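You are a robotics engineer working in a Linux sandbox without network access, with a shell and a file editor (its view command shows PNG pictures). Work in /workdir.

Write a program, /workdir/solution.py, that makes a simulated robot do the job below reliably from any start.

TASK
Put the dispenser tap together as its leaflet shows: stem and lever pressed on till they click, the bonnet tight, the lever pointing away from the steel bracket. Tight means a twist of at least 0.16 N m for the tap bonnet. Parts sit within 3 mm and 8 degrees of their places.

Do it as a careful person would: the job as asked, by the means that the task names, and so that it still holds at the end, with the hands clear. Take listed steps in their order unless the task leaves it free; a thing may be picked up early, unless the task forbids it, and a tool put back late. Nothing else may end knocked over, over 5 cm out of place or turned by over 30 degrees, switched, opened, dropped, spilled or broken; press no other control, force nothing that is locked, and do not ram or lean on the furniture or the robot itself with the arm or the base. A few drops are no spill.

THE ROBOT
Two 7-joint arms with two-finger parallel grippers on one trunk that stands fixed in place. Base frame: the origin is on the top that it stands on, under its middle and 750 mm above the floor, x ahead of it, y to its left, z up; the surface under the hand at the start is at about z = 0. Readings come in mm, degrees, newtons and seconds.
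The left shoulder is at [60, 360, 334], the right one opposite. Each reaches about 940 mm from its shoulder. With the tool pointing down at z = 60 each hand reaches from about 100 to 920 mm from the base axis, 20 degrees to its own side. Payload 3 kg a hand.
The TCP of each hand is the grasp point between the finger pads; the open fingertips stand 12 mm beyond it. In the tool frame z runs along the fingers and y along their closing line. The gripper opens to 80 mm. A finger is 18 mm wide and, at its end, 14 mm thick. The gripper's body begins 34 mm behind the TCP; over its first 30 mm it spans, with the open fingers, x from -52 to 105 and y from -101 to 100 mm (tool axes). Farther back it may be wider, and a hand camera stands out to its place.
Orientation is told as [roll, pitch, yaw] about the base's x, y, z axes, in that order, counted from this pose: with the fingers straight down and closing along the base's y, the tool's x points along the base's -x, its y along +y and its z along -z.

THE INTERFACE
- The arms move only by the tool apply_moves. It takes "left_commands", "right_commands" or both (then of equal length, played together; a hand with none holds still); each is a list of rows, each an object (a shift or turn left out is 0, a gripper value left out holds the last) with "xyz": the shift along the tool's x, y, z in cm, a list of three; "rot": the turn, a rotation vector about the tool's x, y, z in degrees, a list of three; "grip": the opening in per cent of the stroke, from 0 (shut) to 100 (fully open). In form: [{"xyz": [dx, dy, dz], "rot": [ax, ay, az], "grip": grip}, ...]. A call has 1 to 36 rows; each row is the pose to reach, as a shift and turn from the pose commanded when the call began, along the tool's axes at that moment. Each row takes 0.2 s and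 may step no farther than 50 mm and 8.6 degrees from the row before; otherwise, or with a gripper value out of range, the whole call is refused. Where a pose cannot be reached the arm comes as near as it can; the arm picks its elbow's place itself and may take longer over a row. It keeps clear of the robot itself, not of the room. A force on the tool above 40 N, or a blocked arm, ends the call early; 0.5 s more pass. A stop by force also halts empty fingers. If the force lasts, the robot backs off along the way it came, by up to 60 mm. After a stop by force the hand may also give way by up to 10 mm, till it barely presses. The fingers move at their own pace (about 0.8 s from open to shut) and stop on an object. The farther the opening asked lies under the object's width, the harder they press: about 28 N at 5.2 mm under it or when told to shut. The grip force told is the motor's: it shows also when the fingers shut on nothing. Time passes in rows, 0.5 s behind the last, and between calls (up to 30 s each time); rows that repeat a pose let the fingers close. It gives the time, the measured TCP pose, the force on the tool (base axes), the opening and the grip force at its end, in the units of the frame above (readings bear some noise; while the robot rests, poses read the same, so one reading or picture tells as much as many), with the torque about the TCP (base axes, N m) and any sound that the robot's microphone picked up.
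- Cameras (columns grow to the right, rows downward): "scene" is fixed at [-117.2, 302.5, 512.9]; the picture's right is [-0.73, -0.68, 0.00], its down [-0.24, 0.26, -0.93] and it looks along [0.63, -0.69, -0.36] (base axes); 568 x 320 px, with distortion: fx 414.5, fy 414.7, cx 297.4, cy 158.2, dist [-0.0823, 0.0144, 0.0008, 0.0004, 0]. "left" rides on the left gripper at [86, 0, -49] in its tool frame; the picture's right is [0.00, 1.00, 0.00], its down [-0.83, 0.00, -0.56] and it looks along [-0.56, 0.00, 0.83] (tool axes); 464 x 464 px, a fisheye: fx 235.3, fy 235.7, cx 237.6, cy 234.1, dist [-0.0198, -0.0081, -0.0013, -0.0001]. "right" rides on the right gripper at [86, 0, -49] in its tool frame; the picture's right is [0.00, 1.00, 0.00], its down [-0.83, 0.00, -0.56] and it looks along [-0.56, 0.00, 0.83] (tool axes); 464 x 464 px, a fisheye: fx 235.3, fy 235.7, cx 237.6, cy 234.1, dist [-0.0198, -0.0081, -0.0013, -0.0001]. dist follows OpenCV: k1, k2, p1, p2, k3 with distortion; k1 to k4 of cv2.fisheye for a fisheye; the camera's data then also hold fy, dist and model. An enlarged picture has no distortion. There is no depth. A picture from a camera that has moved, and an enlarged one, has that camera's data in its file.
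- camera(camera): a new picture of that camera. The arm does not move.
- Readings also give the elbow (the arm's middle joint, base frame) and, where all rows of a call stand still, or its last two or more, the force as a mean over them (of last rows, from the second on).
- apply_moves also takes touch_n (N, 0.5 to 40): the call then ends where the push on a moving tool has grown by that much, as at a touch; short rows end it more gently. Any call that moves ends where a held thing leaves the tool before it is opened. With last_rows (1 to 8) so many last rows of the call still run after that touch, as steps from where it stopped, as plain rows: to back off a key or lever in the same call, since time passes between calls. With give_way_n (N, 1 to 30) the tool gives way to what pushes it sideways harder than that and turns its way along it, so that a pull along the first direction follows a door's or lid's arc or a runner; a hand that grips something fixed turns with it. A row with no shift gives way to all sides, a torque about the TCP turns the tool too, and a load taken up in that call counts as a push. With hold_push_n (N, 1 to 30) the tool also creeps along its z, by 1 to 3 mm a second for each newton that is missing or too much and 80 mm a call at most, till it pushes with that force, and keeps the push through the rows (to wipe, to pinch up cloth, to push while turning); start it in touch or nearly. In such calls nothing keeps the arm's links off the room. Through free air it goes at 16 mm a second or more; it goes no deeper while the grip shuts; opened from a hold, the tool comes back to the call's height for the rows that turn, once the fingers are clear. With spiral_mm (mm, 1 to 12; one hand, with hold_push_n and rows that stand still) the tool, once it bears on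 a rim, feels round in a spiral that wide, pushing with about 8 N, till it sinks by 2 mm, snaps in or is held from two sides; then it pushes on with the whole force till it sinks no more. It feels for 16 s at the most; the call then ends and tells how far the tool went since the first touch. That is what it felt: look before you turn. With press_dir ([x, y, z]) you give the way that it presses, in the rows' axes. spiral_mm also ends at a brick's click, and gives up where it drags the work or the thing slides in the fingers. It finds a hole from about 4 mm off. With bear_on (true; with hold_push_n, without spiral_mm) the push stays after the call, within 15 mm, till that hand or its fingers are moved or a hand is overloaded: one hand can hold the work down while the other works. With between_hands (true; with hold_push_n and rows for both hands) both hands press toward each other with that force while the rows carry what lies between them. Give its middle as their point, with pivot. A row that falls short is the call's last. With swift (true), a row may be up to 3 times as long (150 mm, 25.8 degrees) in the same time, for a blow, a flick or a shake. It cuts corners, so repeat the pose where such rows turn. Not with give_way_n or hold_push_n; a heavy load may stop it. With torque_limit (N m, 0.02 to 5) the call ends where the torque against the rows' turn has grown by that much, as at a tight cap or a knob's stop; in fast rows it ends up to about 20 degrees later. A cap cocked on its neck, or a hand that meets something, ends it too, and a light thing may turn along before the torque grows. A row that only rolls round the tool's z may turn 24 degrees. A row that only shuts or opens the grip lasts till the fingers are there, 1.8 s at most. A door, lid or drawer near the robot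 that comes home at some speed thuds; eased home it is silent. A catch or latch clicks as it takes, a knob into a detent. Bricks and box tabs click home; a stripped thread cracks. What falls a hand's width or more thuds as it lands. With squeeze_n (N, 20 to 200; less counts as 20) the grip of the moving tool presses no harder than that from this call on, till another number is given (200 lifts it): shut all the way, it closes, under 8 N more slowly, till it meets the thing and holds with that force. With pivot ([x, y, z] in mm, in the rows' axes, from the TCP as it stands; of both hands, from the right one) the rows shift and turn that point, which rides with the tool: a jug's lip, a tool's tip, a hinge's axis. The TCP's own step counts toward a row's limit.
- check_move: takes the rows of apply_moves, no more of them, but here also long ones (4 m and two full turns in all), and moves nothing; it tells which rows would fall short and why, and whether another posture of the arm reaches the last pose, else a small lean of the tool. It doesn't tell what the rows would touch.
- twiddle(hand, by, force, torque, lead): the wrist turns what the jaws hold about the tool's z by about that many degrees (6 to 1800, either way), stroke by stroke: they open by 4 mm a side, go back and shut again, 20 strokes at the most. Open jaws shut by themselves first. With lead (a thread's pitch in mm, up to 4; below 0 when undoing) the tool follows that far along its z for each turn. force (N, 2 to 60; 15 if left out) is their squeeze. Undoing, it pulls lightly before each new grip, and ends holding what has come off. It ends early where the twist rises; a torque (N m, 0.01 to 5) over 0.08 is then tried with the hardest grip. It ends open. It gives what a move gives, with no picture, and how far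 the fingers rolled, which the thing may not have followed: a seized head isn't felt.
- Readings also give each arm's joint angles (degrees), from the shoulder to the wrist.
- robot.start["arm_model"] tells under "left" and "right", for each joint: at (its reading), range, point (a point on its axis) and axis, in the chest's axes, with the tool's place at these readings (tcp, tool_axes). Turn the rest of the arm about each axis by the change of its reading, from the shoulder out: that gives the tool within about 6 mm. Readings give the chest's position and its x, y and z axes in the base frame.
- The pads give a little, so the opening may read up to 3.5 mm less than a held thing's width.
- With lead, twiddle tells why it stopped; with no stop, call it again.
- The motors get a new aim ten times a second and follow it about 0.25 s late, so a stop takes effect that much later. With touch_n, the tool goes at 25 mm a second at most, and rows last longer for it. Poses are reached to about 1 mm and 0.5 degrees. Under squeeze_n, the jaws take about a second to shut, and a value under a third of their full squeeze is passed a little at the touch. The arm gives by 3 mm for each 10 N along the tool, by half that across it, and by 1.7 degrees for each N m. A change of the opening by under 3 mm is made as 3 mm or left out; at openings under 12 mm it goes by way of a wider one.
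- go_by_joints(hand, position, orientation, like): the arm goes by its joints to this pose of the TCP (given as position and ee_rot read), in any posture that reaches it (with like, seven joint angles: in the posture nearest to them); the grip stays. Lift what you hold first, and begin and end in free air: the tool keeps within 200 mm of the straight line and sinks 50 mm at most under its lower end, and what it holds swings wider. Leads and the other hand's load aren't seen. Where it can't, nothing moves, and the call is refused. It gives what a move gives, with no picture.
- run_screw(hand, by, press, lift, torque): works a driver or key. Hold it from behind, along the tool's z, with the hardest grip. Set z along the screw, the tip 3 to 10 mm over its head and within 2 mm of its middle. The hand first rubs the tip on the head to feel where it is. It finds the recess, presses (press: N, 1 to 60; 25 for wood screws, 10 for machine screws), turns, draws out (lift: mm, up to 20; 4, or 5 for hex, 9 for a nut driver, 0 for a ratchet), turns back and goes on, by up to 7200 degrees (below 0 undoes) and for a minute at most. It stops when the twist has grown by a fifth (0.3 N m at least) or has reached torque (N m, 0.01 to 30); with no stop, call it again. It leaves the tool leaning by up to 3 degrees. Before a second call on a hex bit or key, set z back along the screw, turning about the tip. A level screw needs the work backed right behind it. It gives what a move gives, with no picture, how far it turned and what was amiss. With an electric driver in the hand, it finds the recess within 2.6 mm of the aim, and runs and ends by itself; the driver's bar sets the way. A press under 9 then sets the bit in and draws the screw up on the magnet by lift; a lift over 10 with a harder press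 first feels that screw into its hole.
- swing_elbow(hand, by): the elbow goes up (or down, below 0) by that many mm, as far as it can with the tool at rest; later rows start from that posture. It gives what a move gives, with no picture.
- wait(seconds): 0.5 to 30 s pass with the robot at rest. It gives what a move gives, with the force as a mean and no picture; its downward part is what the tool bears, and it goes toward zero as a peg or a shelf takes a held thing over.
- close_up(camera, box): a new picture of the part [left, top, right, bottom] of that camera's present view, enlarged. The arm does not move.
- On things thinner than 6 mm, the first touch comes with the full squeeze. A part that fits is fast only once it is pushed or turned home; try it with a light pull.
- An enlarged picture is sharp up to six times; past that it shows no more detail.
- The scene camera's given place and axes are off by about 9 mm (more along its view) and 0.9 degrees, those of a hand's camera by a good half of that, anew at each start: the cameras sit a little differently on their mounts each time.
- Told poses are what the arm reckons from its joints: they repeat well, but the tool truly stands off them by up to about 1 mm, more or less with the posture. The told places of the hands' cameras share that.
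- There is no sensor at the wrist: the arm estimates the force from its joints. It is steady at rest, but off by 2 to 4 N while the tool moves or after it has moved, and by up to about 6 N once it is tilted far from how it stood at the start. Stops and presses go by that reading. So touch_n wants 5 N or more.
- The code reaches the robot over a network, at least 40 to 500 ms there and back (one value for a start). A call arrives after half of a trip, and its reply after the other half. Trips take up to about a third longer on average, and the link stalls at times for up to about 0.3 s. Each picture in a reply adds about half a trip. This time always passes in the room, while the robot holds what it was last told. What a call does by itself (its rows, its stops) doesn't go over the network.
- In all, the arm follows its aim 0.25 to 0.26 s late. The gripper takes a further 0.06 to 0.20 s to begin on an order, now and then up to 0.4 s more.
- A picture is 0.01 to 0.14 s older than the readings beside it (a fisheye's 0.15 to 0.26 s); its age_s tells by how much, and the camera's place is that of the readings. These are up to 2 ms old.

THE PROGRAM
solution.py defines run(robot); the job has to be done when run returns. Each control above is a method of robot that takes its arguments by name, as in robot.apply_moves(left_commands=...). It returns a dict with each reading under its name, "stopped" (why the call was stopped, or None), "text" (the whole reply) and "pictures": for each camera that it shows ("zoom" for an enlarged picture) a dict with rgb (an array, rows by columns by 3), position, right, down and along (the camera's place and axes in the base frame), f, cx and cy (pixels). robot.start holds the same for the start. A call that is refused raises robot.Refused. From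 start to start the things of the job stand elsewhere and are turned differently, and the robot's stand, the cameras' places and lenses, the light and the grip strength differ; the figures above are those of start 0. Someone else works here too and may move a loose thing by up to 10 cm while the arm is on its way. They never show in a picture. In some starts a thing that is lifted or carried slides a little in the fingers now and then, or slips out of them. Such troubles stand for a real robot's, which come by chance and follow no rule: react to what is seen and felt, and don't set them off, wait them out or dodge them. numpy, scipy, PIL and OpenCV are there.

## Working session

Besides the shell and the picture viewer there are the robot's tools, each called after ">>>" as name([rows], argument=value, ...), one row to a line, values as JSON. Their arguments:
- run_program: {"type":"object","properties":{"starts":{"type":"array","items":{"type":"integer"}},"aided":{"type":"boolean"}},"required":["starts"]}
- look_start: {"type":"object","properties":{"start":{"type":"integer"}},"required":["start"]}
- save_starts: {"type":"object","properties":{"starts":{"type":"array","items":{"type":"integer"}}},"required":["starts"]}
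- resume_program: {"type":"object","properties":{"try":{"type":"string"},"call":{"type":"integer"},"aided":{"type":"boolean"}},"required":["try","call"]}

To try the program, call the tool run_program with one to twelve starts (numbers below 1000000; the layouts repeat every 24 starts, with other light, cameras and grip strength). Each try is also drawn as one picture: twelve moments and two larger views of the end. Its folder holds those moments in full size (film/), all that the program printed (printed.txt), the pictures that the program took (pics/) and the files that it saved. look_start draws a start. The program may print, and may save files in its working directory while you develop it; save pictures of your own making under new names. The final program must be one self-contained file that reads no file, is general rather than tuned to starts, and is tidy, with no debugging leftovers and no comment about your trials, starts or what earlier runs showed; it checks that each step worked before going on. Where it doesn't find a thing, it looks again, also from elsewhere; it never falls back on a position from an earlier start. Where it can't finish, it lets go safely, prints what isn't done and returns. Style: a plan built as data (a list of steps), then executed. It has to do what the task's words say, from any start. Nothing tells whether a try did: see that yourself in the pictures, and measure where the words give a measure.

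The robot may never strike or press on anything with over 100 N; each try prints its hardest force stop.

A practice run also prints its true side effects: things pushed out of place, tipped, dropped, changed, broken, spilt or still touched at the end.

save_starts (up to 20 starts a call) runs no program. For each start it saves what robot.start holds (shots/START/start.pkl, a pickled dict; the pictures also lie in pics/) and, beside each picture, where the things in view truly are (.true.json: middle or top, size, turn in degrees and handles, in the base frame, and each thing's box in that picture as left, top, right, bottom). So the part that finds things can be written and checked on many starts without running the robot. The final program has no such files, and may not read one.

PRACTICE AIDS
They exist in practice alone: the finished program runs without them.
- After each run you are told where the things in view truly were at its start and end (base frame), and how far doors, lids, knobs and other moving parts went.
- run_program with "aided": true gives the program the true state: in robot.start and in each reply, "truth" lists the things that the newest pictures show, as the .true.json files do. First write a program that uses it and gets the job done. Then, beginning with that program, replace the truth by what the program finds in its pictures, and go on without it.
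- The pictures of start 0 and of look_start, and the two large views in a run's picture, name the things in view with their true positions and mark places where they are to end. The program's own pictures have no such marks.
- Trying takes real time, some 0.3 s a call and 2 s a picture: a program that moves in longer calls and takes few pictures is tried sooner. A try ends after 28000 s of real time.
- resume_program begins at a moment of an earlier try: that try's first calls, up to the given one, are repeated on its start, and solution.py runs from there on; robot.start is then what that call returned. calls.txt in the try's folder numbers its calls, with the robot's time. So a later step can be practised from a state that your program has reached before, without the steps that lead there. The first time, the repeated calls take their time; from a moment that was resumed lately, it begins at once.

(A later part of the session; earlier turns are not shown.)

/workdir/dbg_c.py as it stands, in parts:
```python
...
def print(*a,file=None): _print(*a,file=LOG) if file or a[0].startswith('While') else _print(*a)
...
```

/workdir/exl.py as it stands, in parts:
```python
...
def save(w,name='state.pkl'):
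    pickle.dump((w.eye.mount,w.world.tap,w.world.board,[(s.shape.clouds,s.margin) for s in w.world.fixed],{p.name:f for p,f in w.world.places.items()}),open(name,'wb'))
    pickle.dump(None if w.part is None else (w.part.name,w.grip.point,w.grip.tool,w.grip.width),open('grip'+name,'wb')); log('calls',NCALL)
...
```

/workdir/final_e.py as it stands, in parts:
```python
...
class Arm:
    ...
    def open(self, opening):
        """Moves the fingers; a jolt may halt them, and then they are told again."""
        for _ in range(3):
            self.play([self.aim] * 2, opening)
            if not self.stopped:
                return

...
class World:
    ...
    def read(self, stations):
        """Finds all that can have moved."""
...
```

>>> run_program(starts=[260,261,262,263,264,265,266,267,268,269,270,271])

```text
start 260: the program ran to its end; ended at 686 s after 471 calls; force stops 0; side effects: none; picture: runs/081_start260/film.png
truly, at the start (base frame, mm): seal cup middle [437.0, -226.0, 10.0], turned 168.0 degrees; tap spring middle [416.0, -273.0, 6.0], turned 120.0 degrees; valve stem middle [430.0, -485.0, 6.0], turned -165.0 degrees; tap bonnet middle [245.0, -405.0, 10.0], turned 95.0 degrees; blue tap lever middle [343.0, -507.0, 6.0], turned -135.0 degrees; dispenser tap leaflet middle [604.0, -220.0, 133.0], turned -100.0 degrees; mill spindle middle [403.0, 5.0, 68.0], turned -90.0 degrees; tap parts board middle [348.0, -395.0, 13.0], turned -90.0 degrees; spring collar middle [403.0, 59.0, 18.0], turned -90.0 degrees; domed nut middle [346.0, 2.0, 23.0], turned -90.0 degrees; mill spring middle [403.0, 113.0, 20.0], turned -90.0 degrees; thumb nut middle [346.0, 56.0, 21.0], turned -90.0 degrees; mill parts board middle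 [348.0, 85.0, 11.0], turned -90.0 degrees; thumb nut middle [346.0, 109.0, 21.0], turned -90.0 degrees; crank knob middle [290.0, 30.0, 29.0], turned -90.0 degrees; grind ring middle [406.0, 167.0, 21.0], turned -90.0 degrees
truly, at the end (base frame, mm): seal cup middle [339.0, -215.0, 56.0], turned 128.0 degrees; tap spring middle [337.0, -216.0, 74.0], turned 135.0 degrees; valve stem middle [339.0, -215.0, 77.0], turned -101.0 degrees; tap bonnet middle [338.0, -215.0, 73.0], turned 84.0 degrees; blue tap lever middle [323.0, -214.0, 93.0], turned -90.0 degrees; tap parts board middle [348.0, -393.0, 13.0], turned -90.0 degrees; dispenser tap leaflet middle [604.0, -220.0, 133.0], turned -100.0 degrees; hand mill leaflet middle [642.0, 330.0, 133.0], turned -90.0 degrees; mill spindle middle [403.0, 5.0, 68.0], turned -90.0 degrees; domed nut middle [346.0, 2.0, 23.0], turned -90.0 degrees; crank knob middle [290.0, 30.0, 29.0], turned -90.0 degrees; mill case middle [333.0, 300.0, 69.0], turned -90.0 degrees; grind ring middle [406.0, 167.0, 21.0], turned -90.0 degrees; mill spring middle [403.0, 113.0, 20.0], turned -90.0 degrees; thumb nut middle [346.0, 56.0, 21.0], turned -90.0 degrees; cone burr middle [342.0, 165.0, 23.0], turned -90.0 degrees
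While trying to put the seal cup into the body: the seal cup is not where it was
The tap is assembled.

start 261: the program ran to its end; ended at 895 s after 628 calls; force stops 0; side effects: none; picture: runs/081_start261/film.png
truly, at the start (base frame, mm): seal cup middle [198.0, -214.0, 10.0], turned -80.0 degrees; tap spring middle [447.0, -208.0, 6.0], turned -158.0 degrees; valve stem middle [450.0, -426.0, 6.0], turned 15.0 degrees; tap bonnet middle [368.0, -336.0, 24.0], turned -136.0 degrees; blue tap lever middle [308.0, -268.0, 6.0], turned 54.0 degrees; mill spindle middle [403.0, 5.0, 68.0], turned -90.0 degrees; tap parts board middle [352.0, -394.0, 13.0], turned -89.0 degrees; spring collar middle [403.0, 59.0, 18.0], turned -90.0 degrees; dispenser tap leaflet middle [594.0, -285.0, 133.0], turned -84.0 degrees; mill spring middle [403.0, 113.0, 20.0], turned -90.0 degrees; domed nut middle [346.0, 2.0, 23.0], turned -90.0 degrees; thumb nut middle [346.0, 56.0, 21.0], turned -90.0 degrees; grind ring middle [406.0, 167.0, 21.0], turned -90.0 degrees; thumb nut middle [346.0, 109.0, 21.0], turned -90.0 degrees; mill parts board middle [348.0, 85.0, 11.0], turned -90.0 degrees; crank knob middle [290.0, 30.0, 29.0], turned -90.0 degrees
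truly, at the end (base frame, mm): tap spring middle [340.0, -214.0, 74.0], turned 71.0 degrees; valve stem middle [338.0, -214.0, 77.0], turned -166.0 degrees; tap bonnet middle [338.0, -215.0, 73.0], turned -61.0 degrees; blue tap lever middle [323.0, -214.0, 93.0], turned -90.0 degrees; tap parts board middle [352.0, -394.0, 13.0], turned -89.0 degrees; dispenser tap leaflet middle [594.0, -285.0, 133.0], turned -84.0 degrees; hand mill leaflet middle [642.0, 330.0, 133.0], turned -90.0 degrees; mill spindle middle [403.0, 5.0, 68.0], turned -90.0 degrees; domed nut middle [346.0, 2.0, 23.0], turned -90.0 degrees; crank knob middle [290.0, 30.0, 29.0], turned -90.0 degrees; mill case middle [333.0, 300.0, 69.0], turned -90.0 degrees; grind ring middle [406.0, 167.0, 21.0], turned -90.0 degrees; mill spring middle [403.0, 113.0, 20.0], turned -90.0 degrees; thumb nut middle [346.0, 56.0, 21.0], turned -90.0 degrees; cone burr middle [342.0, 165.0, 23.0], turned -90.0 degrees; spring collar middle [403.0, 59.0, 18.0], turned -90.0 degrees
While trying to put the seal cup into the body: the seal cup is not where it was
While trying to put the stem into the seal cup: the stem is not in the fingers
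While trying to put the stem into the seal cup: the stem is not in the fingers
The tap is assembled.

start 262: the program ran to its end; ended at 834 s after 565 calls; force stops 0; side effects: none; picture: runs/081_start262/film.png
truly, at the start (base frame, mm): seal cup middle [425.0, -309.0, 10.0], turned 1.0 degrees; tap spring middle [420.0, -616.0, 6.0], turned 156.0 degrees; valve stem middle [437.0, -502.0, 6.0], turned -36.0 degrees; tap bonnet middle [270.0, -608.0, 10.0], turned -149.0 degrees; blue tap lever middle [327.0, -357.0, 7.0], turned 154.0 degrees; dispenser tap leaflet middle [577.0, -336.0, 133.0], turned -86.0 degrees; tap parts board middle [348.0, -495.0, 13.0], turned -90.0 degrees; mill spindle middle [403.0, -95.0, 68.0], turned -90.0 degrees; spring collar middle [403.0, -41.0, 18.0], turned -90.0 degrees; mill spring middle [403.0, 13.0, 20.0], turned -90.0 degrees; domed nut middle [346.0, -98.0, 23.0], turned -90.0 degrees; thumb nut middle [346.0, -44.0, 21.0], turned -90.0 degrees; grind ring middle [406.0, 67.0, 21.0], turned -90.0 degrees; thumb nut middle [346.0, 9.0, 21.0], turned -90.0 degrees; mill parts board middle [348.0, -15.0, 11.0], turned -90.0 degrees; crank knob middle [290.0, -70.0, 29.0], turned -90.0 degrees
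truly, at the end (base frame, mm): seal cup middle [339.0, -315.0, 56.0], turned -105.0 degrees; tap spring middle [339.0, -315.0, 74.0], turned -157.0 degrees; valve stem middle [339.0, -315.0, 77.0], turned 81.0 degrees; tap bonnet middle [338.0, -315.0, 73.0], turned -104.0 degrees; blue tap lever middle [323.0, -314.0, 93.0], turned -90.0 degrees; mill spindle middle [403.0, -95.0, 68.0], turned -90.0 degrees; domed nut middle [346.0, -98.0, 23.0], turned -90.0 degrees; crank knob middle [290.0, -70.0, 29.0], turned -90.0 degrees; dispenser tap leaflet middle [577.0, -336.0, 133.0], turned -86.0 degrees; hand mill leaflet middle [642.0, 230.0, 133.0], turned -90.0 degrees; thumb nut middle [346.0, -44.0, 21.0], turned -90.0 degrees; spring collar middle [403.0, -41.0, 18.0], turned -90.0 degrees; mill parts board middle [348.0, -15.0, 11.0], turned -90.0 degrees; thumb nut middle [346.0, 9.0, 21.0], turned -90.0 degrees; mill spring middle [403.0, 13.0, 20.0], turned -90.0 degrees; tap parts board middle [348.0, -495.0, 13.0], turned -90.0 degrees
While trying to put the stem into the seal cup: the stem is not in the fingers
While trying to put the stem into the seal cup: the stem is not in the fingers
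The tap is assembled.

start 263: the program ran to its end; ended at 664 s after 451 calls; force stops 0; side effects: none; picture: runs/081_start263/film.png
truly, at the start (base frame, mm): seal cup middle [401.0, -511.0, 10.0], turned -46.0 degrees; tap spring middle [402.0, -360.0, 20.0], turned -157.0 degrees; valve stem middle [241.0, -302.0, 6.0], turned -57.0 degrees; tap bonnet middle [258.0, -466.0, 10.0], turned 4.0 degrees; blue tap lever middle [239.0, -414.0, 6.0], turned -96.0 degrees; mill spindle middle [403.0, 5.0, 68.0], turned -90.0 degrees; dispenser tap leaflet middle [542.0, -268.0, 133.0], turned -86.0 degrees; tap parts board middle [348.0, -395.0, 13.0], turned -90.0 degrees; domed nut middle [346.0, 2.0, 23.0], turned -90.0 degrees; spring collar middle [403.0, 59.0, 18.0], turned -90.0 degrees; thumb nut middle [346.0, 56.0, 21.0], turned -90.0 degrees; mill spring middle [403.0, 113.0, 20.0], turned -90.0 degrees; crank knob middle [290.0, 30.0, 29.0], turned -90.0 degrees; thumb nut middle [346.0, 109.0, 21.0], turned -90.0 degrees; mill parts board middle [348.0, 85.0, 11.0], turned -90.0 degrees; grind ring middle [406.0, 167.0, 21.0], turned -90.0 degrees
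truly, at the end (base frame, mm): seal cup middle [339.0, -215.0, 56.0], turned 92.0 degrees; tap spring middle [339.0, -214.0, 74.0], turned 167.0 degrees; valve stem middle [339.0, -215.0, 77.0], turned -75.0 degrees; tap bonnet middle [338.0, -215.0, 73.0], turned 102.0 degrees; blue tap lever middle [323.0, -215.0, 93.0], turned -90.0 degrees; dispenser tap leaflet middle [542.0, -268.0, 133.0], turned -86.0 degrees; tap parts board middle [348.0, -395.0, 13.0], turned -90.0 degrees; hand mill leaflet middle [642.0, 330.0, 133.0], turned -90.0 degrees; mill spindle middle [403.0, 5.0, 68.0], turned -90.0 degrees; domed nut middle [346.0, 2.0, 23.0], turned -90.0 degrees; crank knob middle [290.0, 30.0, 29.0], turned -90.0 degrees; mill case middle [333.0, 300.0, 69.0], turned -90.0 degrees; grind ring middle [406.0, 167.0, 21.0], turned -90.0 degrees; mill spring middle [403.0, 113.0, 20.0], turned -90.0 degrees; thumb nut middle [346.0, 56.0, 21.0], turned -90.0 degrees; cone burr middle [342.0, 165.0, 23.0], turned -90.0 degrees
The tap is assembled.

start 264: the program ran to its end; ended at 788 s after 482 calls; force stops 0; side effects: none; picture: runs/081_start264/film.png
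truly, at the start (base frame, mm): seal cup middle [284.0, -540.0, 10.0], turned 161.0 degrees; tap spring middle [496.0, -467.0, 6.0], turned 37.0 degrees; valve stem middle [385.0, -584.0, 6.0], turned -176.0 degrees; tap bonnet middle [453.0, -408.0, 10.0], turned -152.0 degrees; blue tap lever middle [255.0, -455.0, 20.0], turned 144.0 degrees; hand mill leaflet middle [642.0, 230.0, 133.0], turned -90.0 degrees; mill spindle middle [403.0, -95.0, 68.0], turned -90.0 degrees; mill spring middle [403.0, 13.0, 20.0], turned -90.0 degrees; spring collar middle [403.0, -41.0, 18.0], turned -90.0 degrees; grind ring middle [406.0, 67.0, 21.0], turned -90.0 degrees; thumb nut middle [346.0, 9.0, 21.0], turned -90.0 degrees; thumb nut middle [346.0, -44.0, 21.0], turned -90.0 degrees; dispenser tap leaflet middle [637.0, -391.0, 133.0], turned -89.0 degrees; mill parts board middle [348.0, -15.0, 11.0], turned -90.0 degrees; domed nut middle [346.0, -98.0, 23.0], turned -90.0 degrees; cone burr middle [342.0, 65.0, 23.0], turned -90.0 degrees
truly, at the end (base frame, mm): tap spring middle [339.0, -314.0, 74.0], turned -114.0 degrees; tap bonnet middle [338.0, -315.0, 73.0], turned 100.0 degrees; blue tap lever middle [323.0, -314.0, 93.0], turned -90.0 degrees; mill spindle middle [403.0, -95.0, 68.0], turned -90.0 degrees; domed nut middle [346.0, -98.0, 23.0], turned -90.0 degrees; crank knob middle [290.0, -70.0, 29.0], turned -90.0 degrees; hand mill leaflet middle [642.0, 230.0, 133.0], turned -90.0 degrees; tap parts board middle [256.0, -394.0, 13.0], turned -69.0 degrees; thumb nut middle [346.0, -44.0, 21.0], turned -90.0 degrees; spring collar middle [403.0, -41.0, 18.0], turned -90.0 degrees; mill parts board middle [348.0, -15.0, 11.0], turned -90.0 degrees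; thumb nut middle [346.0, 9.0, 21.0], turned -90.0 degrees; mill spring middle [403.0, 13.0, 20.0], turned -90.0 degrees; mill case middle [333.0, 200.0, 69.0], turned -90.0 degrees; dispenser tap leaflet middle [637.0, -391.0, 133.0], turned -89.0 degrees; mill crank middle [288.0, 31.0, 25.0], turned -90.0 degrees
While trying to put the seal cup into the body: the seal cup is not in the fingers
The tap is assembled.

start 265: the program ran to its end; ended at 699 s after 461 calls; force stops 0; side effects: none; picture: runs/081_start265/film.png
truly, at the start (base frame, mm): seal cup middle [273.0, -275.0, 10.0], turned 19.0 degrees; tap spring middle [411.0, -393.0, 6.0], turned 44.0 degrees; valve stem middle [441.0, -287.0, 6.0], turned 8.0 degrees; tap bonnet middle [435.0, -510.0, 10.0], turned -155.0 degrees; blue tap lever middle [353.0, -490.0, 19.0], turned 147.0 degrees; tap parts board middle [322.0, -522.0, 13.0], turned -102.0 degrees; dispenser tap leaflet middle [607.0, -359.0, 133.0], turned -80.0 degrees; mill spindle middle [403.0, -95.0, 68.0], turned -90.0 degrees; hand mill leaflet middle [642.0, 230.0, 133.0], turned -90.0 degrees; mill spring middle [403.0, 13.0, 20.0], turned -90.0 degrees; spring collar middle [403.0, -41.0, 18.0], turned -90.0 degrees; grind ring middle [406.0, 67.0, 21.0], turned -90.0 degrees; thumb nut middle [346.0, 9.0, 21.0], turned -90.0 degrees; thumb nut middle [346.0, -44.0, 21.0], turned -90.0 degrees; domed nut middle [346.0, -98.0, 23.0], turned -90.0 degrees; cone burr middle [342.0, 65.0, 23.0], turned -90.0 degrees
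truly, at the end (base frame, mm): seal cup middle [339.0, -315.0, 56.0], turned -64.0 degrees; tap spring middle [339.0, -314.0, 74.0], turned -29.0 degrees; valve stem middle [339.0, -315.0, 77.0], turned -43.0 degrees; tap bonnet middle [338.0, -315.0, 73.0], turned 130.0 degrees; blue tap lever middle [323.0, -315.0, 93.0], turned -90.0 degrees; mill spindle middle [403.0, -95.0, 68.0], turned -90.0 degrees; domed nut middle [346.0, -98.0, 23.0], turned -90.0 degrees; crank knob middle [290.0, -70.0, 29.0], turned -90.0 degrees; hand mill leaflet middle [642.0, 230.0, 133.0], turned -90.0 degrees; thumb nut middle [346.0, -44.0, 21.0], turned -90.0 degrees; spring collar middle [403.0, -41.0, 18.0], turned -90.0 degrees; dispenser tap leaflet middle [607.0, -359.0, 133.0], turned -80.0 degrees; mill parts board middle [348.0, -15.0, 11.0], turned -90.0 degrees; thumb nut middle [346.0, 9.0, 21.0], turned -90.0 degrees; mill spring middle [403.0, 13.0, 20.0], turned -90.0 degrees; mill case middle [333.0, 200.0, 69.0], turned -90.0 degrees
The tap is assembled.

start 266: the program ran to its end; ended at 578 s after 408 calls; force stops 0; side effects: none; picture: runs/081_start266/film.png
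truly, at the start (base frame, mm): seal cup middle [403.0, -654.0, 10.0], turned 50.0 degrees; tap spring middle [277.0, -517.0, 20.0], turned -104.0 degrees; valve stem middle [417.0, -605.0, 6.0], turned -13.0 degrees; tap bonnet middle [201.0, -624.0, 10.0], turned 72.0 degrees; blue tap lever middle [377.0, -427.0, 6.0], turned 136.0 degrees; dispenser tap leaflet middle [568.0, -400.0, 133.0], turned -83.0 degrees; tap parts board middle [298.0, -545.0, 13.0], turned -90.0 degrees; hand mill leaflet middle [592.0, 180.0, 133.0], turned -90.0 degrees; mill spindle middle [353.0, -145.0, 68.0], turned -90.0 degrees; mill spring middle [353.0, -37.0, 20.0], turned -90.0 degrees; spring collar middle [353.0, -91.0, 18.0], turned -90.0 degrees; grind ring middle [356.0, 17.0, 21.0], turned -90.0 degrees; thumb nut middle [296.0, -94.0, 21.0], turned -90.0 degrees; thumb nut middle [296.0, -41.0, 21.0], turned -90.0 degrees; domed nut middle [296.0, -148.0, 23.0], turned -90.0 degrees; mill parts board middle [298.0, -65.0, 11.0], turned -90.0 degrees
truly, at the end (base frame, mm): seal cup middle [289.0, -365.0, 56.0], turned -32.0 degrees; valve stem middle [289.0, -365.0, 77.0], turned -60.0 degrees; tap bonnet middle [288.0, -365.0, 73.0], turned 110.0 degrees; blue tap lever middle [273.0, -365.0, 93.0], turned -89.0 degrees; mill spindle middle [353.0, -145.0, 68.0], turned -90.0 degrees; domed nut middle [296.0, -148.0, 23.0], turned -90.0 degrees; crank knob middle [240.0, -120.0, 29.0], turned -90.0 degrees; thumb nut middle [296.0, -94.0, 21.0], turned -90.0 degrees; spring collar middle [353.0, -91.0, 18.0], turned -90.0 degrees; hand mill leaflet middle [592.0, 180.0, 133.0], turned -90.0 degrees; mill parts board middle [298.0, -65.0, 11.0], turned -90.0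 degrees; thumb nut middle [296.0, -41.0, 21.0], turned -90.0 degrees; dispenser tap leaflet middle [568.0, -400.0, 133.0], turned -83.0 degrees; mill spring middle [353.0, -37.0, 20.0], turned -90.0 degrees; mill crank middle [238.0, -19.0, 25.0], turned -90.0 degrees; grind ring middle [356.0, 17.0, 21.0], turned -90.0 degrees
The tap is assembled.

start 267: the program ran to its end; ended at 720 s after 468 calls; force stops 0; side effects: none; picture: runs/081_start267/film.png
truly, at the start (base frame, mm): seal cup middle [236.0, -573.0, 10.0], turned 128.0 degrees; tap spring middle [455.0, -338.0, 6.0], turned 5.0 degrees; valve stem middle [269.0, -313.0, 6.0], turned -10.0 degrees; tap bonnet middle [454.0, -540.0, 10.0], turned 10.0 degrees; blue tap lever middle [337.0, -576.0, 11.0], turned -151.0 degrees; mill spindle middle [403.0, -95.0, 68.0], turned -90.0 degrees; spring collar middle [403.0, -41.0, 18.0], turned -90.0 degrees; mill spring middle [403.0, 13.0, 20.0], turned -90.0 degrees; domed nut middle [346.0, -98.0, 23.0], turned -90.0 degrees; thumb nut middle [346.0, -44.0, 21.0], turned -90.0 degrees; grind ring middle [406.0, 67.0, 21.0], turned -90.0 degrees; thumb nut middle [346.0, 9.0, 21.0], turned -90.0 degrees; dispenser tap leaflet middle [624.0, -409.0, 133.0], turned -86.0 degrees; mill parts board middle [348.0, -15.0, 11.0], turned -90.0 degrees; crank knob middle [290.0, -70.0, 29.0], turned -90.0 degrees; tap parts board middle [348.0, -495.0, 13.0], turned -90.0 degrees
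truly, at the end (base frame, mm): tap spring middle [339.0, -315.0, 74.0], turned -10.0 degrees; valve stem middle [339.0, -315.0, 77.0], turned -111.0 degrees; tap bonnet middle [338.0, -315.0, 73.0], turned 129.0 degrees; blue tap lever middle [323.0, -315.0, 93.0], turned -89.0 degrees; mill spindle middle [403.0, -95.0, 68.0], turned -90.0 degrees; domed nut middle [346.0, -98.0, 23.0], turned -90.0 degrees; crank knob middle [290.0, -70.0, 29.0], turned -90.0 degrees; hand mill leaflet middle [642.0, 230.0, 133.0], turned -90.0 degrees; thumb nut middle [346.0, -44.0, 21.0], turned -90.0 degrees; spring collar middle [403.0, -41.0, 18.0], turned -90.0 degrees; mill parts board middle [348.0, -15.0, 11.0], turned -90.0 degrees; thumb nut middle [346.0, 9.0, 21.0], turned -90.0 degrees; mill spring middle [403.0, 13.0, 20.0], turned -90.0 degrees; tap parts board middle [348.0, -495.0, 13.0], turned -90.0 degrees; dispenser tap leaflet middle [624.0, -409.0, 133.0], turned -86.0 degrees; mill case middle [333.0, 200.0, 69.0], turned -90.0 degrees
While trying to put the bonnet on the body: the bonnet is not where it was
The tap is assembled.

start 268: the program ran to its end; ended at 712 s after 543 calls; force stops 0; side effects: none; picture: runs/081_start268/film.png
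truly, at the start (base frame, mm): seal cup middle [462.0, -384.0, 10.0], turned 177.0 degrees; tap spring middle [324.0, -397.0, 20.0], turned -131.0 degrees; valve stem middle [441.0, -309.0, 6.0], turned 139.0 degrees; tap bonnet middle [246.0, -476.0, 10.0], turned -46.0 degrees; blue tap lever middle [349.0, -279.0, 6.0], turned 85.0 degrees; mill spindle middle [403.0, 5.0, 68.0], turned -90.0 degrees; dispenser tap leaflet middle [599.0, -202.0, 133.0], turned -88.0 degrees; spring collar middle [403.0, 59.0, 18.0], turned -90.0 degrees; mill spring middle [403.0, 113.0, 20.0], turned -90.0 degrees; domed nut middle [346.0, 2.0, 23.0], turned -90.0 degrees; thumb nut middle [346.0, 56.0, 21.0], turned -90.0 degrees; tap parts board middle [348.0, -395.0, 13.0], turned -90.0 degrees; grind ring middle [406.0, 167.0, 21.0], turned -90.0 degrees; thumb nut middle [346.0, 109.0, 21.0], turned -90.0 degrees; mill parts board middle [348.0, 85.0, 11.0], turned -90.0 degrees; crank knob middle [290.0, 30.0, 29.0], turned -90.0 degrees
truly, at the end (base frame, mm): seal cup middle [338.0, -215.0, 56.0], turned -174.0 degrees; tap spring middle [336.0, -214.0, 74.0], turned -131.0 degrees; valve stem middle [338.0, -215.0, 77.0], turned -65.0 degrees; tap bonnet middle [338.0, -215.0, 73.0], turned 45.0 degrees; blue tap lever middle [322.0, -214.0, 93.0], turned -92.0 degrees; tap parts board middle [349.0, -394.0, 13.0], turned -90.0 degrees; dispenser tap leaflet middle [599.0, -202.0, 133.0], turned -88.0 degrees; hand mill leaflet middle [642.0, 330.0, 133.0], turned -90.0 degrees; mill spindle middle [403.0, 5.0, 68.0], turned -90.0 degrees; domed nut middle [346.0, 2.0, 23.0], turned -90.0 degrees; crank knob middle [290.0, 30.0, 29.0], turned -90.0 degrees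; mill case middle [333.0, 300.0, 69.0], turned -90.0 degrees; grind ring middle [406.0, 167.0, 21.0], turned -90.0 degrees; mill spring middle [403.0, 113.0, 20.0], turned -90.0 degrees; thumb nut middle [346.0, 56.0, 21.0], turned -90.0 degrees; cone burr middle [342.0, 165.0, 23.0], turned -90.0 degrees
While trying to put the spring over the stem: the spring is not where it was
The tap is assembled.

start 269: the program ran to its end; ended at 596 s after 422 calls; force stops 1, the hardest at 40 N; side effects: none; picture: runs/081_start269/film.png
truly, at the start (base frame, mm): seal cup middle [221.0, -234.0, 10.0], turned 31.0 degrees; tap spring middle [404.0, -395.0, 20.0], turned -43.0 degrees; valve stem middle [460.0, -273.0, 6.0], turned -112.0 degrees; tap bonnet middle [335.0, -285.0, 10.0], turned 108.0 degrees; blue tap lever middle [253.0, -473.0, 6.0], turned 115.0 degrees; tap parts board middle [348.0, -395.0, 13.0], turned -90.0 degrees; mill spindle middle [403.0, 5.0, 68.0], turned -90.0 degrees; dispenser tap leaflet middle [607.0, -305.0, 133.0], turned -90.0 degrees; domed nut middle [346.0, 2.0, 23.0], turned -90.0 degrees; spring collar middle [403.0, 59.0, 18.0], turned -90.0 degrees; thumb nut middle [346.0, 56.0, 21.0], turned -90.0 degrees; mill spring middle [403.0, 113.0, 20.0], turned -90.0 degrees; crank knob middle [290.0, 30.0, 29.0], turned -90.0 degrees; thumb nut middle [346.0, 109.0, 21.0], turned -90.0 degrees; mill parts board middle [348.0, 85.0, 11.0], turned -90.0 degrees; grind ring middle [406.0, 167.0, 21.0], turned -90.0 degrees
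truly, at the end (base frame, mm): seal cup middle [339.0, -215.0, 56.0], turned -50.0 degrees; tap spring middle [337.0, -214.0, 74.0], turned -44.0 degrees; valve stem middle [339.0, -215.0, 77.0], turned -111.0 degrees; tap bonnet middle [338.0, -215.0, 73.0], turned -178.0 degrees; blue tap lever middle [323.0, -215.0, 93.0], turned -90.0 degrees; tap parts board middle [348.0, -395.0, 13.0], turned -90.0 degrees; dispenser tap leaflet middle [607.0, -305.0, 133.0], turned -90.0 degrees; hand mill leaflet middle [642.0, 330.0, 133.0], turned -90.0 degrees; mill spindle middle [403.0, 5.0, 68.0], turned -90.0 degrees; domed nut middle [346.0, 2.0, 23.0], turned -90.0 degrees; crank knob middle [290.0, 30.0, 29.0], turned -90.0 degrees; mill case middle [333.0, 300.0, 69.0], turned -90.0 degrees; grind ring middle [406.0, 167.0, 21.0], turned -90.0 degrees; mill spring middle [403.0, 113.0, 20.0], turned -90.0 degrees; thumb nut middle [346.0, 56.0, 21.0], turned -90.0 degrees; cone burr middle [342.0, 165.0, 23.0], turned -90.0 degrees
The tap is assembled.

start 270: the program ran to its end; ended at 487 s after 368 calls; force stops 0; side effects: none; picture: runs/081_start270/film.png
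truly, at the start (base frame, mm): seal cup middle [428.0, -368.0, 10.0], turned -47.0 degrees; tap spring middle [308.0, -507.0, 6.0], turned -3.0 degrees; valve stem middle [206.0, -550.0, 6.0], turned -94.0 degrees; tap bonnet middle [261.0, -473.0, 10.0], turned -82.0 degrees; blue tap lever middle [364.0, -639.0, 20.0], turned -66.0 degrees; grind ring middle [406.0, -33.0, 21.0], turned -90.0 degrees; mill spring middle [403.0, -87.0, 20.0], turned -90.0 degrees; hand mill leaflet middle [642.0, 130.0, 133.0], turned -90.0 degrees; mill spindle middle [403.0, -195.0, 68.0], turned -90.0 degrees; cone burr middle [342.0, -35.0, 23.0], turned -90.0 degrees; spring collar middle [403.0, -141.0, 18.0], turned -90.0 degrees; thumb nut middle [346.0, -91.0, 21.0], turned -90.0 degrees; mill case middle [333.0, 100.0, 69.0], turned -90.0 degrees; thumb nut middle [346.0, -144.0, 21.0], turned -90.0 degrees; mill parts board middle [348.0, -115.0, 11.0], turned -90.0 degrees; dispenser tap leaflet middle [617.0, -472.0, 133.0], turned -98.0 degrees
truly, at the end (base frame, mm): seal cup middle [339.0, -415.0, 56.0], turned 72.0 degrees; tap spring middle [340.0, -415.0, 74.0], turned -1.0 degrees; tap bonnet middle [338.0, -415.0, 73.0], turned -128.0 degrees; blue tap lever middle [323.0, -415.0, 93.0], turned -90.0 degrees; mill spindle middle [403.0, -195.0, 68.0], turned -90.0 degrees; domed nut middle [346.0, -198.0, 23.0], turned -90.0 degrees; crank knob middle [290.0, -170.0, 29.0], turned -90.0 degrees; thumb nut middle [346.0, -144.0, 21.0], turned -90.0 degrees; spring collar middle [403.0, -141.0, 18.0], turned -90.0 degrees; thumb nut middle [346.0, -91.0, 21.0], turned -90.0 degrees; mill parts board middle [348.0, -115.0, 11.0], turned -90.0 degrees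; mill spring middle [403.0, -87.0, 20.0], turned -90.0 degrees; mill crank middle [288.0, -69.0, 25.0], turned -90.0 degrees; cone burr middle [342.0, -35.0, 23.0], turned -90.0 degrees; hand mill leaflet middle [642.0, 130.0, 133.0], turned -90.0 degrees; grind ring middle [406.0, -33.0, 21.0], turned -90.0 degrees
The tap is assembled.

start 271: the program ran to its end; ended at 710 s after 450 calls; force stops 0; side effects: none; picture: runs/081_start271/film.png
truly, at the start (base frame, mm): seal cup middle [420.0, -335.0, 10.0], turned 109.0 degrees; tap spring middle [440.0, -430.0, 6.0], turned -51.0 degrees; valve stem middle [337.0, -489.0, 6.0], turned 18.0 degrees; tap bonnet middle [414.0, -283.0, 10.0], turned 1.0 degrees; blue tap lever middle [245.0, -448.0, 6.0], turned -140.0 degrees; dispenser tap leaflet middle [608.0, -225.0, 133.0], turned -100.0 degrees; mill spindle middle [403.0, 5.0, 68.0], turned -90.0 degrees; tap parts board middle [348.0, -395.0, 13.0], turned -90.0 degrees; spring collar middle [403.0, 59.0, 18.0], turned -90.0 degrees; domed nut middle [346.0, 2.0, 23.0], turned -90.0 degrees; thumb nut middle [346.0, 56.0, 21.0], turned -90.0 degrees; mill spring middle [403.0, 113.0, 20.0], turned -90.0 degrees; crank knob middle [290.0, 30.0, 29.0], turned -90.0 degrees; thumb nut middle [346.0, 109.0, 21.0], turned -90.0 degrees; mill parts board middle [348.0, 85.0, 11.0], turned -90.0 degrees; grind ring middle [406.0, 167.0, 21.0], turned -90.0 degrees
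truly, at the end (base frame, mm): seal cup middle [339.0, -215.0, 56.0], turned 120.0 degrees; tap spring middle [337.0, -215.0, 74.0], turned -82.0 degrees; valve stem middle [339.0, -215.0, 77.0], turned -79.0 degrees; tap bonnet middle [338.0, -215.0, 73.0], turned -96.0 degrees; blue tap lever middle [323.0, -215.0, 93.0], turned -89.0 degrees; tap parts board middle [348.0, -395.0, 13.0], turned -90.0 degrees; dispenser tap leaflet middle [608.0, -225.0, 133.0], turned -100.0 degrees; hand mill leaflet middle [642.0, 330.0, 133.0], turned -90.0 degrees; mill spindle middle [403.0, 5.0, 68.0], turned -90.0 degrees; domed nut middle [346.0, 2.0, 23.0], turned -90.0 degrees; crank knob middle [290.0, 30.0, 29.0], turned -90.0 degrees; mill case middle [333.0, 300.0, 69.0], turned -90.0 degrees; grind ring middle [406.0, 167.0, 21.0], turned -90.0 degrees; mill spring middle [403.0, 113.0, 20.0], turned -90.0 degrees; thumb nut middle [346.0, 56.0, 21.0], turned -90.0 degrees; cone burr middle [342.0, 165.0, 23.0], turned -90.0 degrees
The tap is assembled.
```

```bash
cd /workdir && python3 vf.py 081 && python3 -c "
from PIL import Image
im=Image.open('v/m1.png'); im.resize((1680,720),Image.LANCZOS).save('v/m1.png')"; cmp solution.py final_e.py && cmp solution.py runs/081_start271/solution.py && echo final_ok; grep -n "open(\|pickle\|truth" solution.py | grep -v "arm.open\|def open" | head; grep -c "" solution.py; cat runs/073_*/printed.txt runs/081_*/printed.txt | sed 's/.*: the/the/' | sort | uniq -c; for k in "not in the fingers" "not where it was"; do grep -l "$k" runs/073_*/printed.txt runs/081_*/printed.txt | wc -l; done
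```

```text
final_ok
2282
     24 The tap is assembled.
      1 the bonnet is not where it was
      4 the lever is not in the fingers
      2 the seal cup is not in the fingers
      2 the seal cup is not where it was
      2 the spring is not where it was
      5 the stem is not in the fingers
7
5
```

View /workdir/v/m1.png

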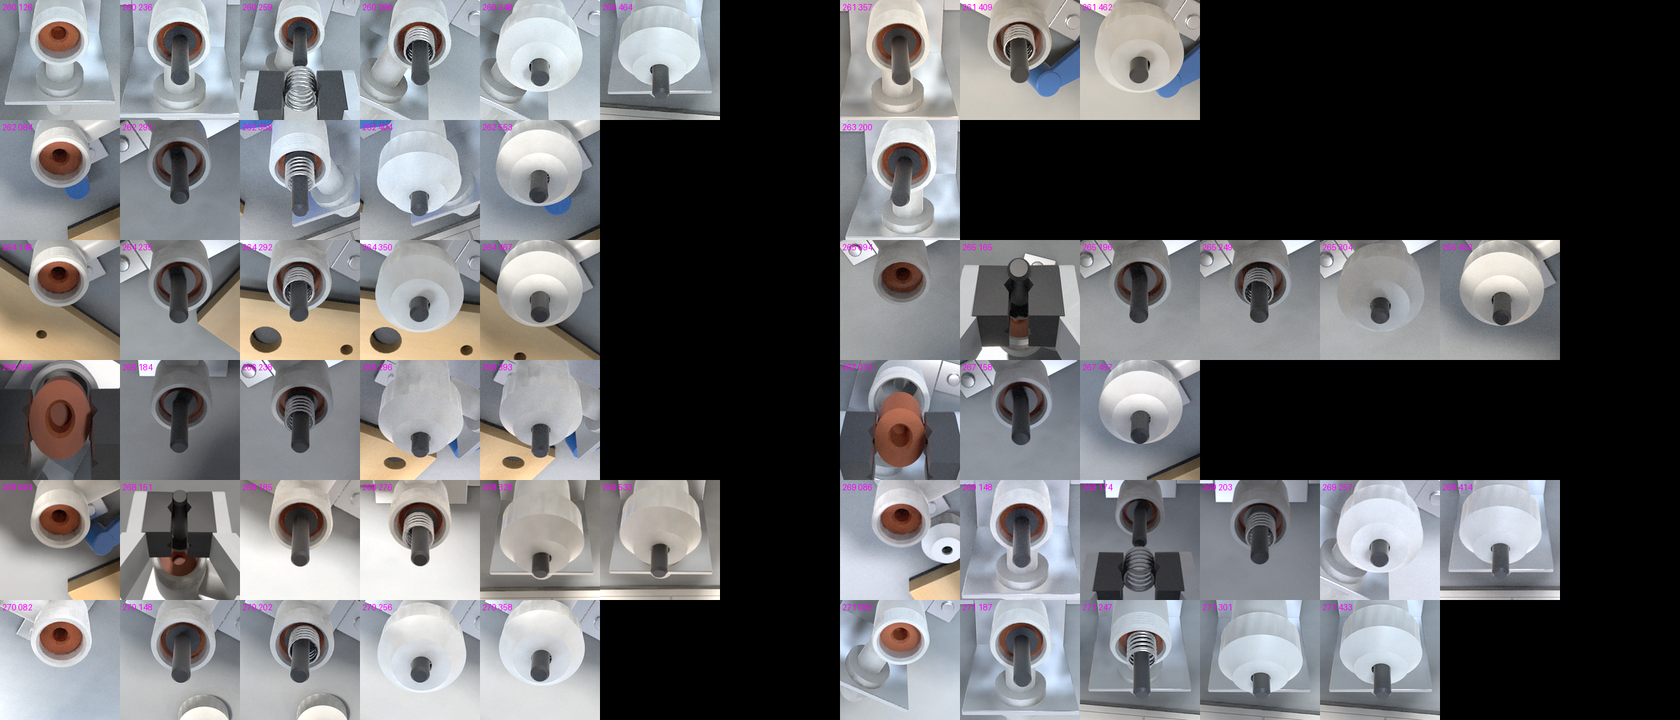

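```bash
cd /workdir && ls -la solution.py && (cmp solution.py final_e.py && echo same-as-final_e); python3 -c "import ast;ast.parse(open('solution.py').read());print('parses')"; wc -l solution.py; grep -nE "open\(|np\.load|pickle|imread|truth|imwrite" solution.py | head
```

```text
-rw-r--r-- 1 agent agent 115433 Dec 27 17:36 solution.py
same-as-final_e
parses
2282 solution.py
774:    def open(self, opening):
1856:            arm.open(opening)
1881:        self.arm.open(max(self.reach.opening, self.arm.opening + 6))
1918:            self.arm.open(opening)
1933:                self.arm.open(80)
2046:        arm.open(0 if part.soft is None else grip.width - part.soft)
2054:            arm.open(reach.opening)
2179:        self.arm.open(0)
2217:            arm.open(0)
2219:                arm.open(self.reach.opening)
```

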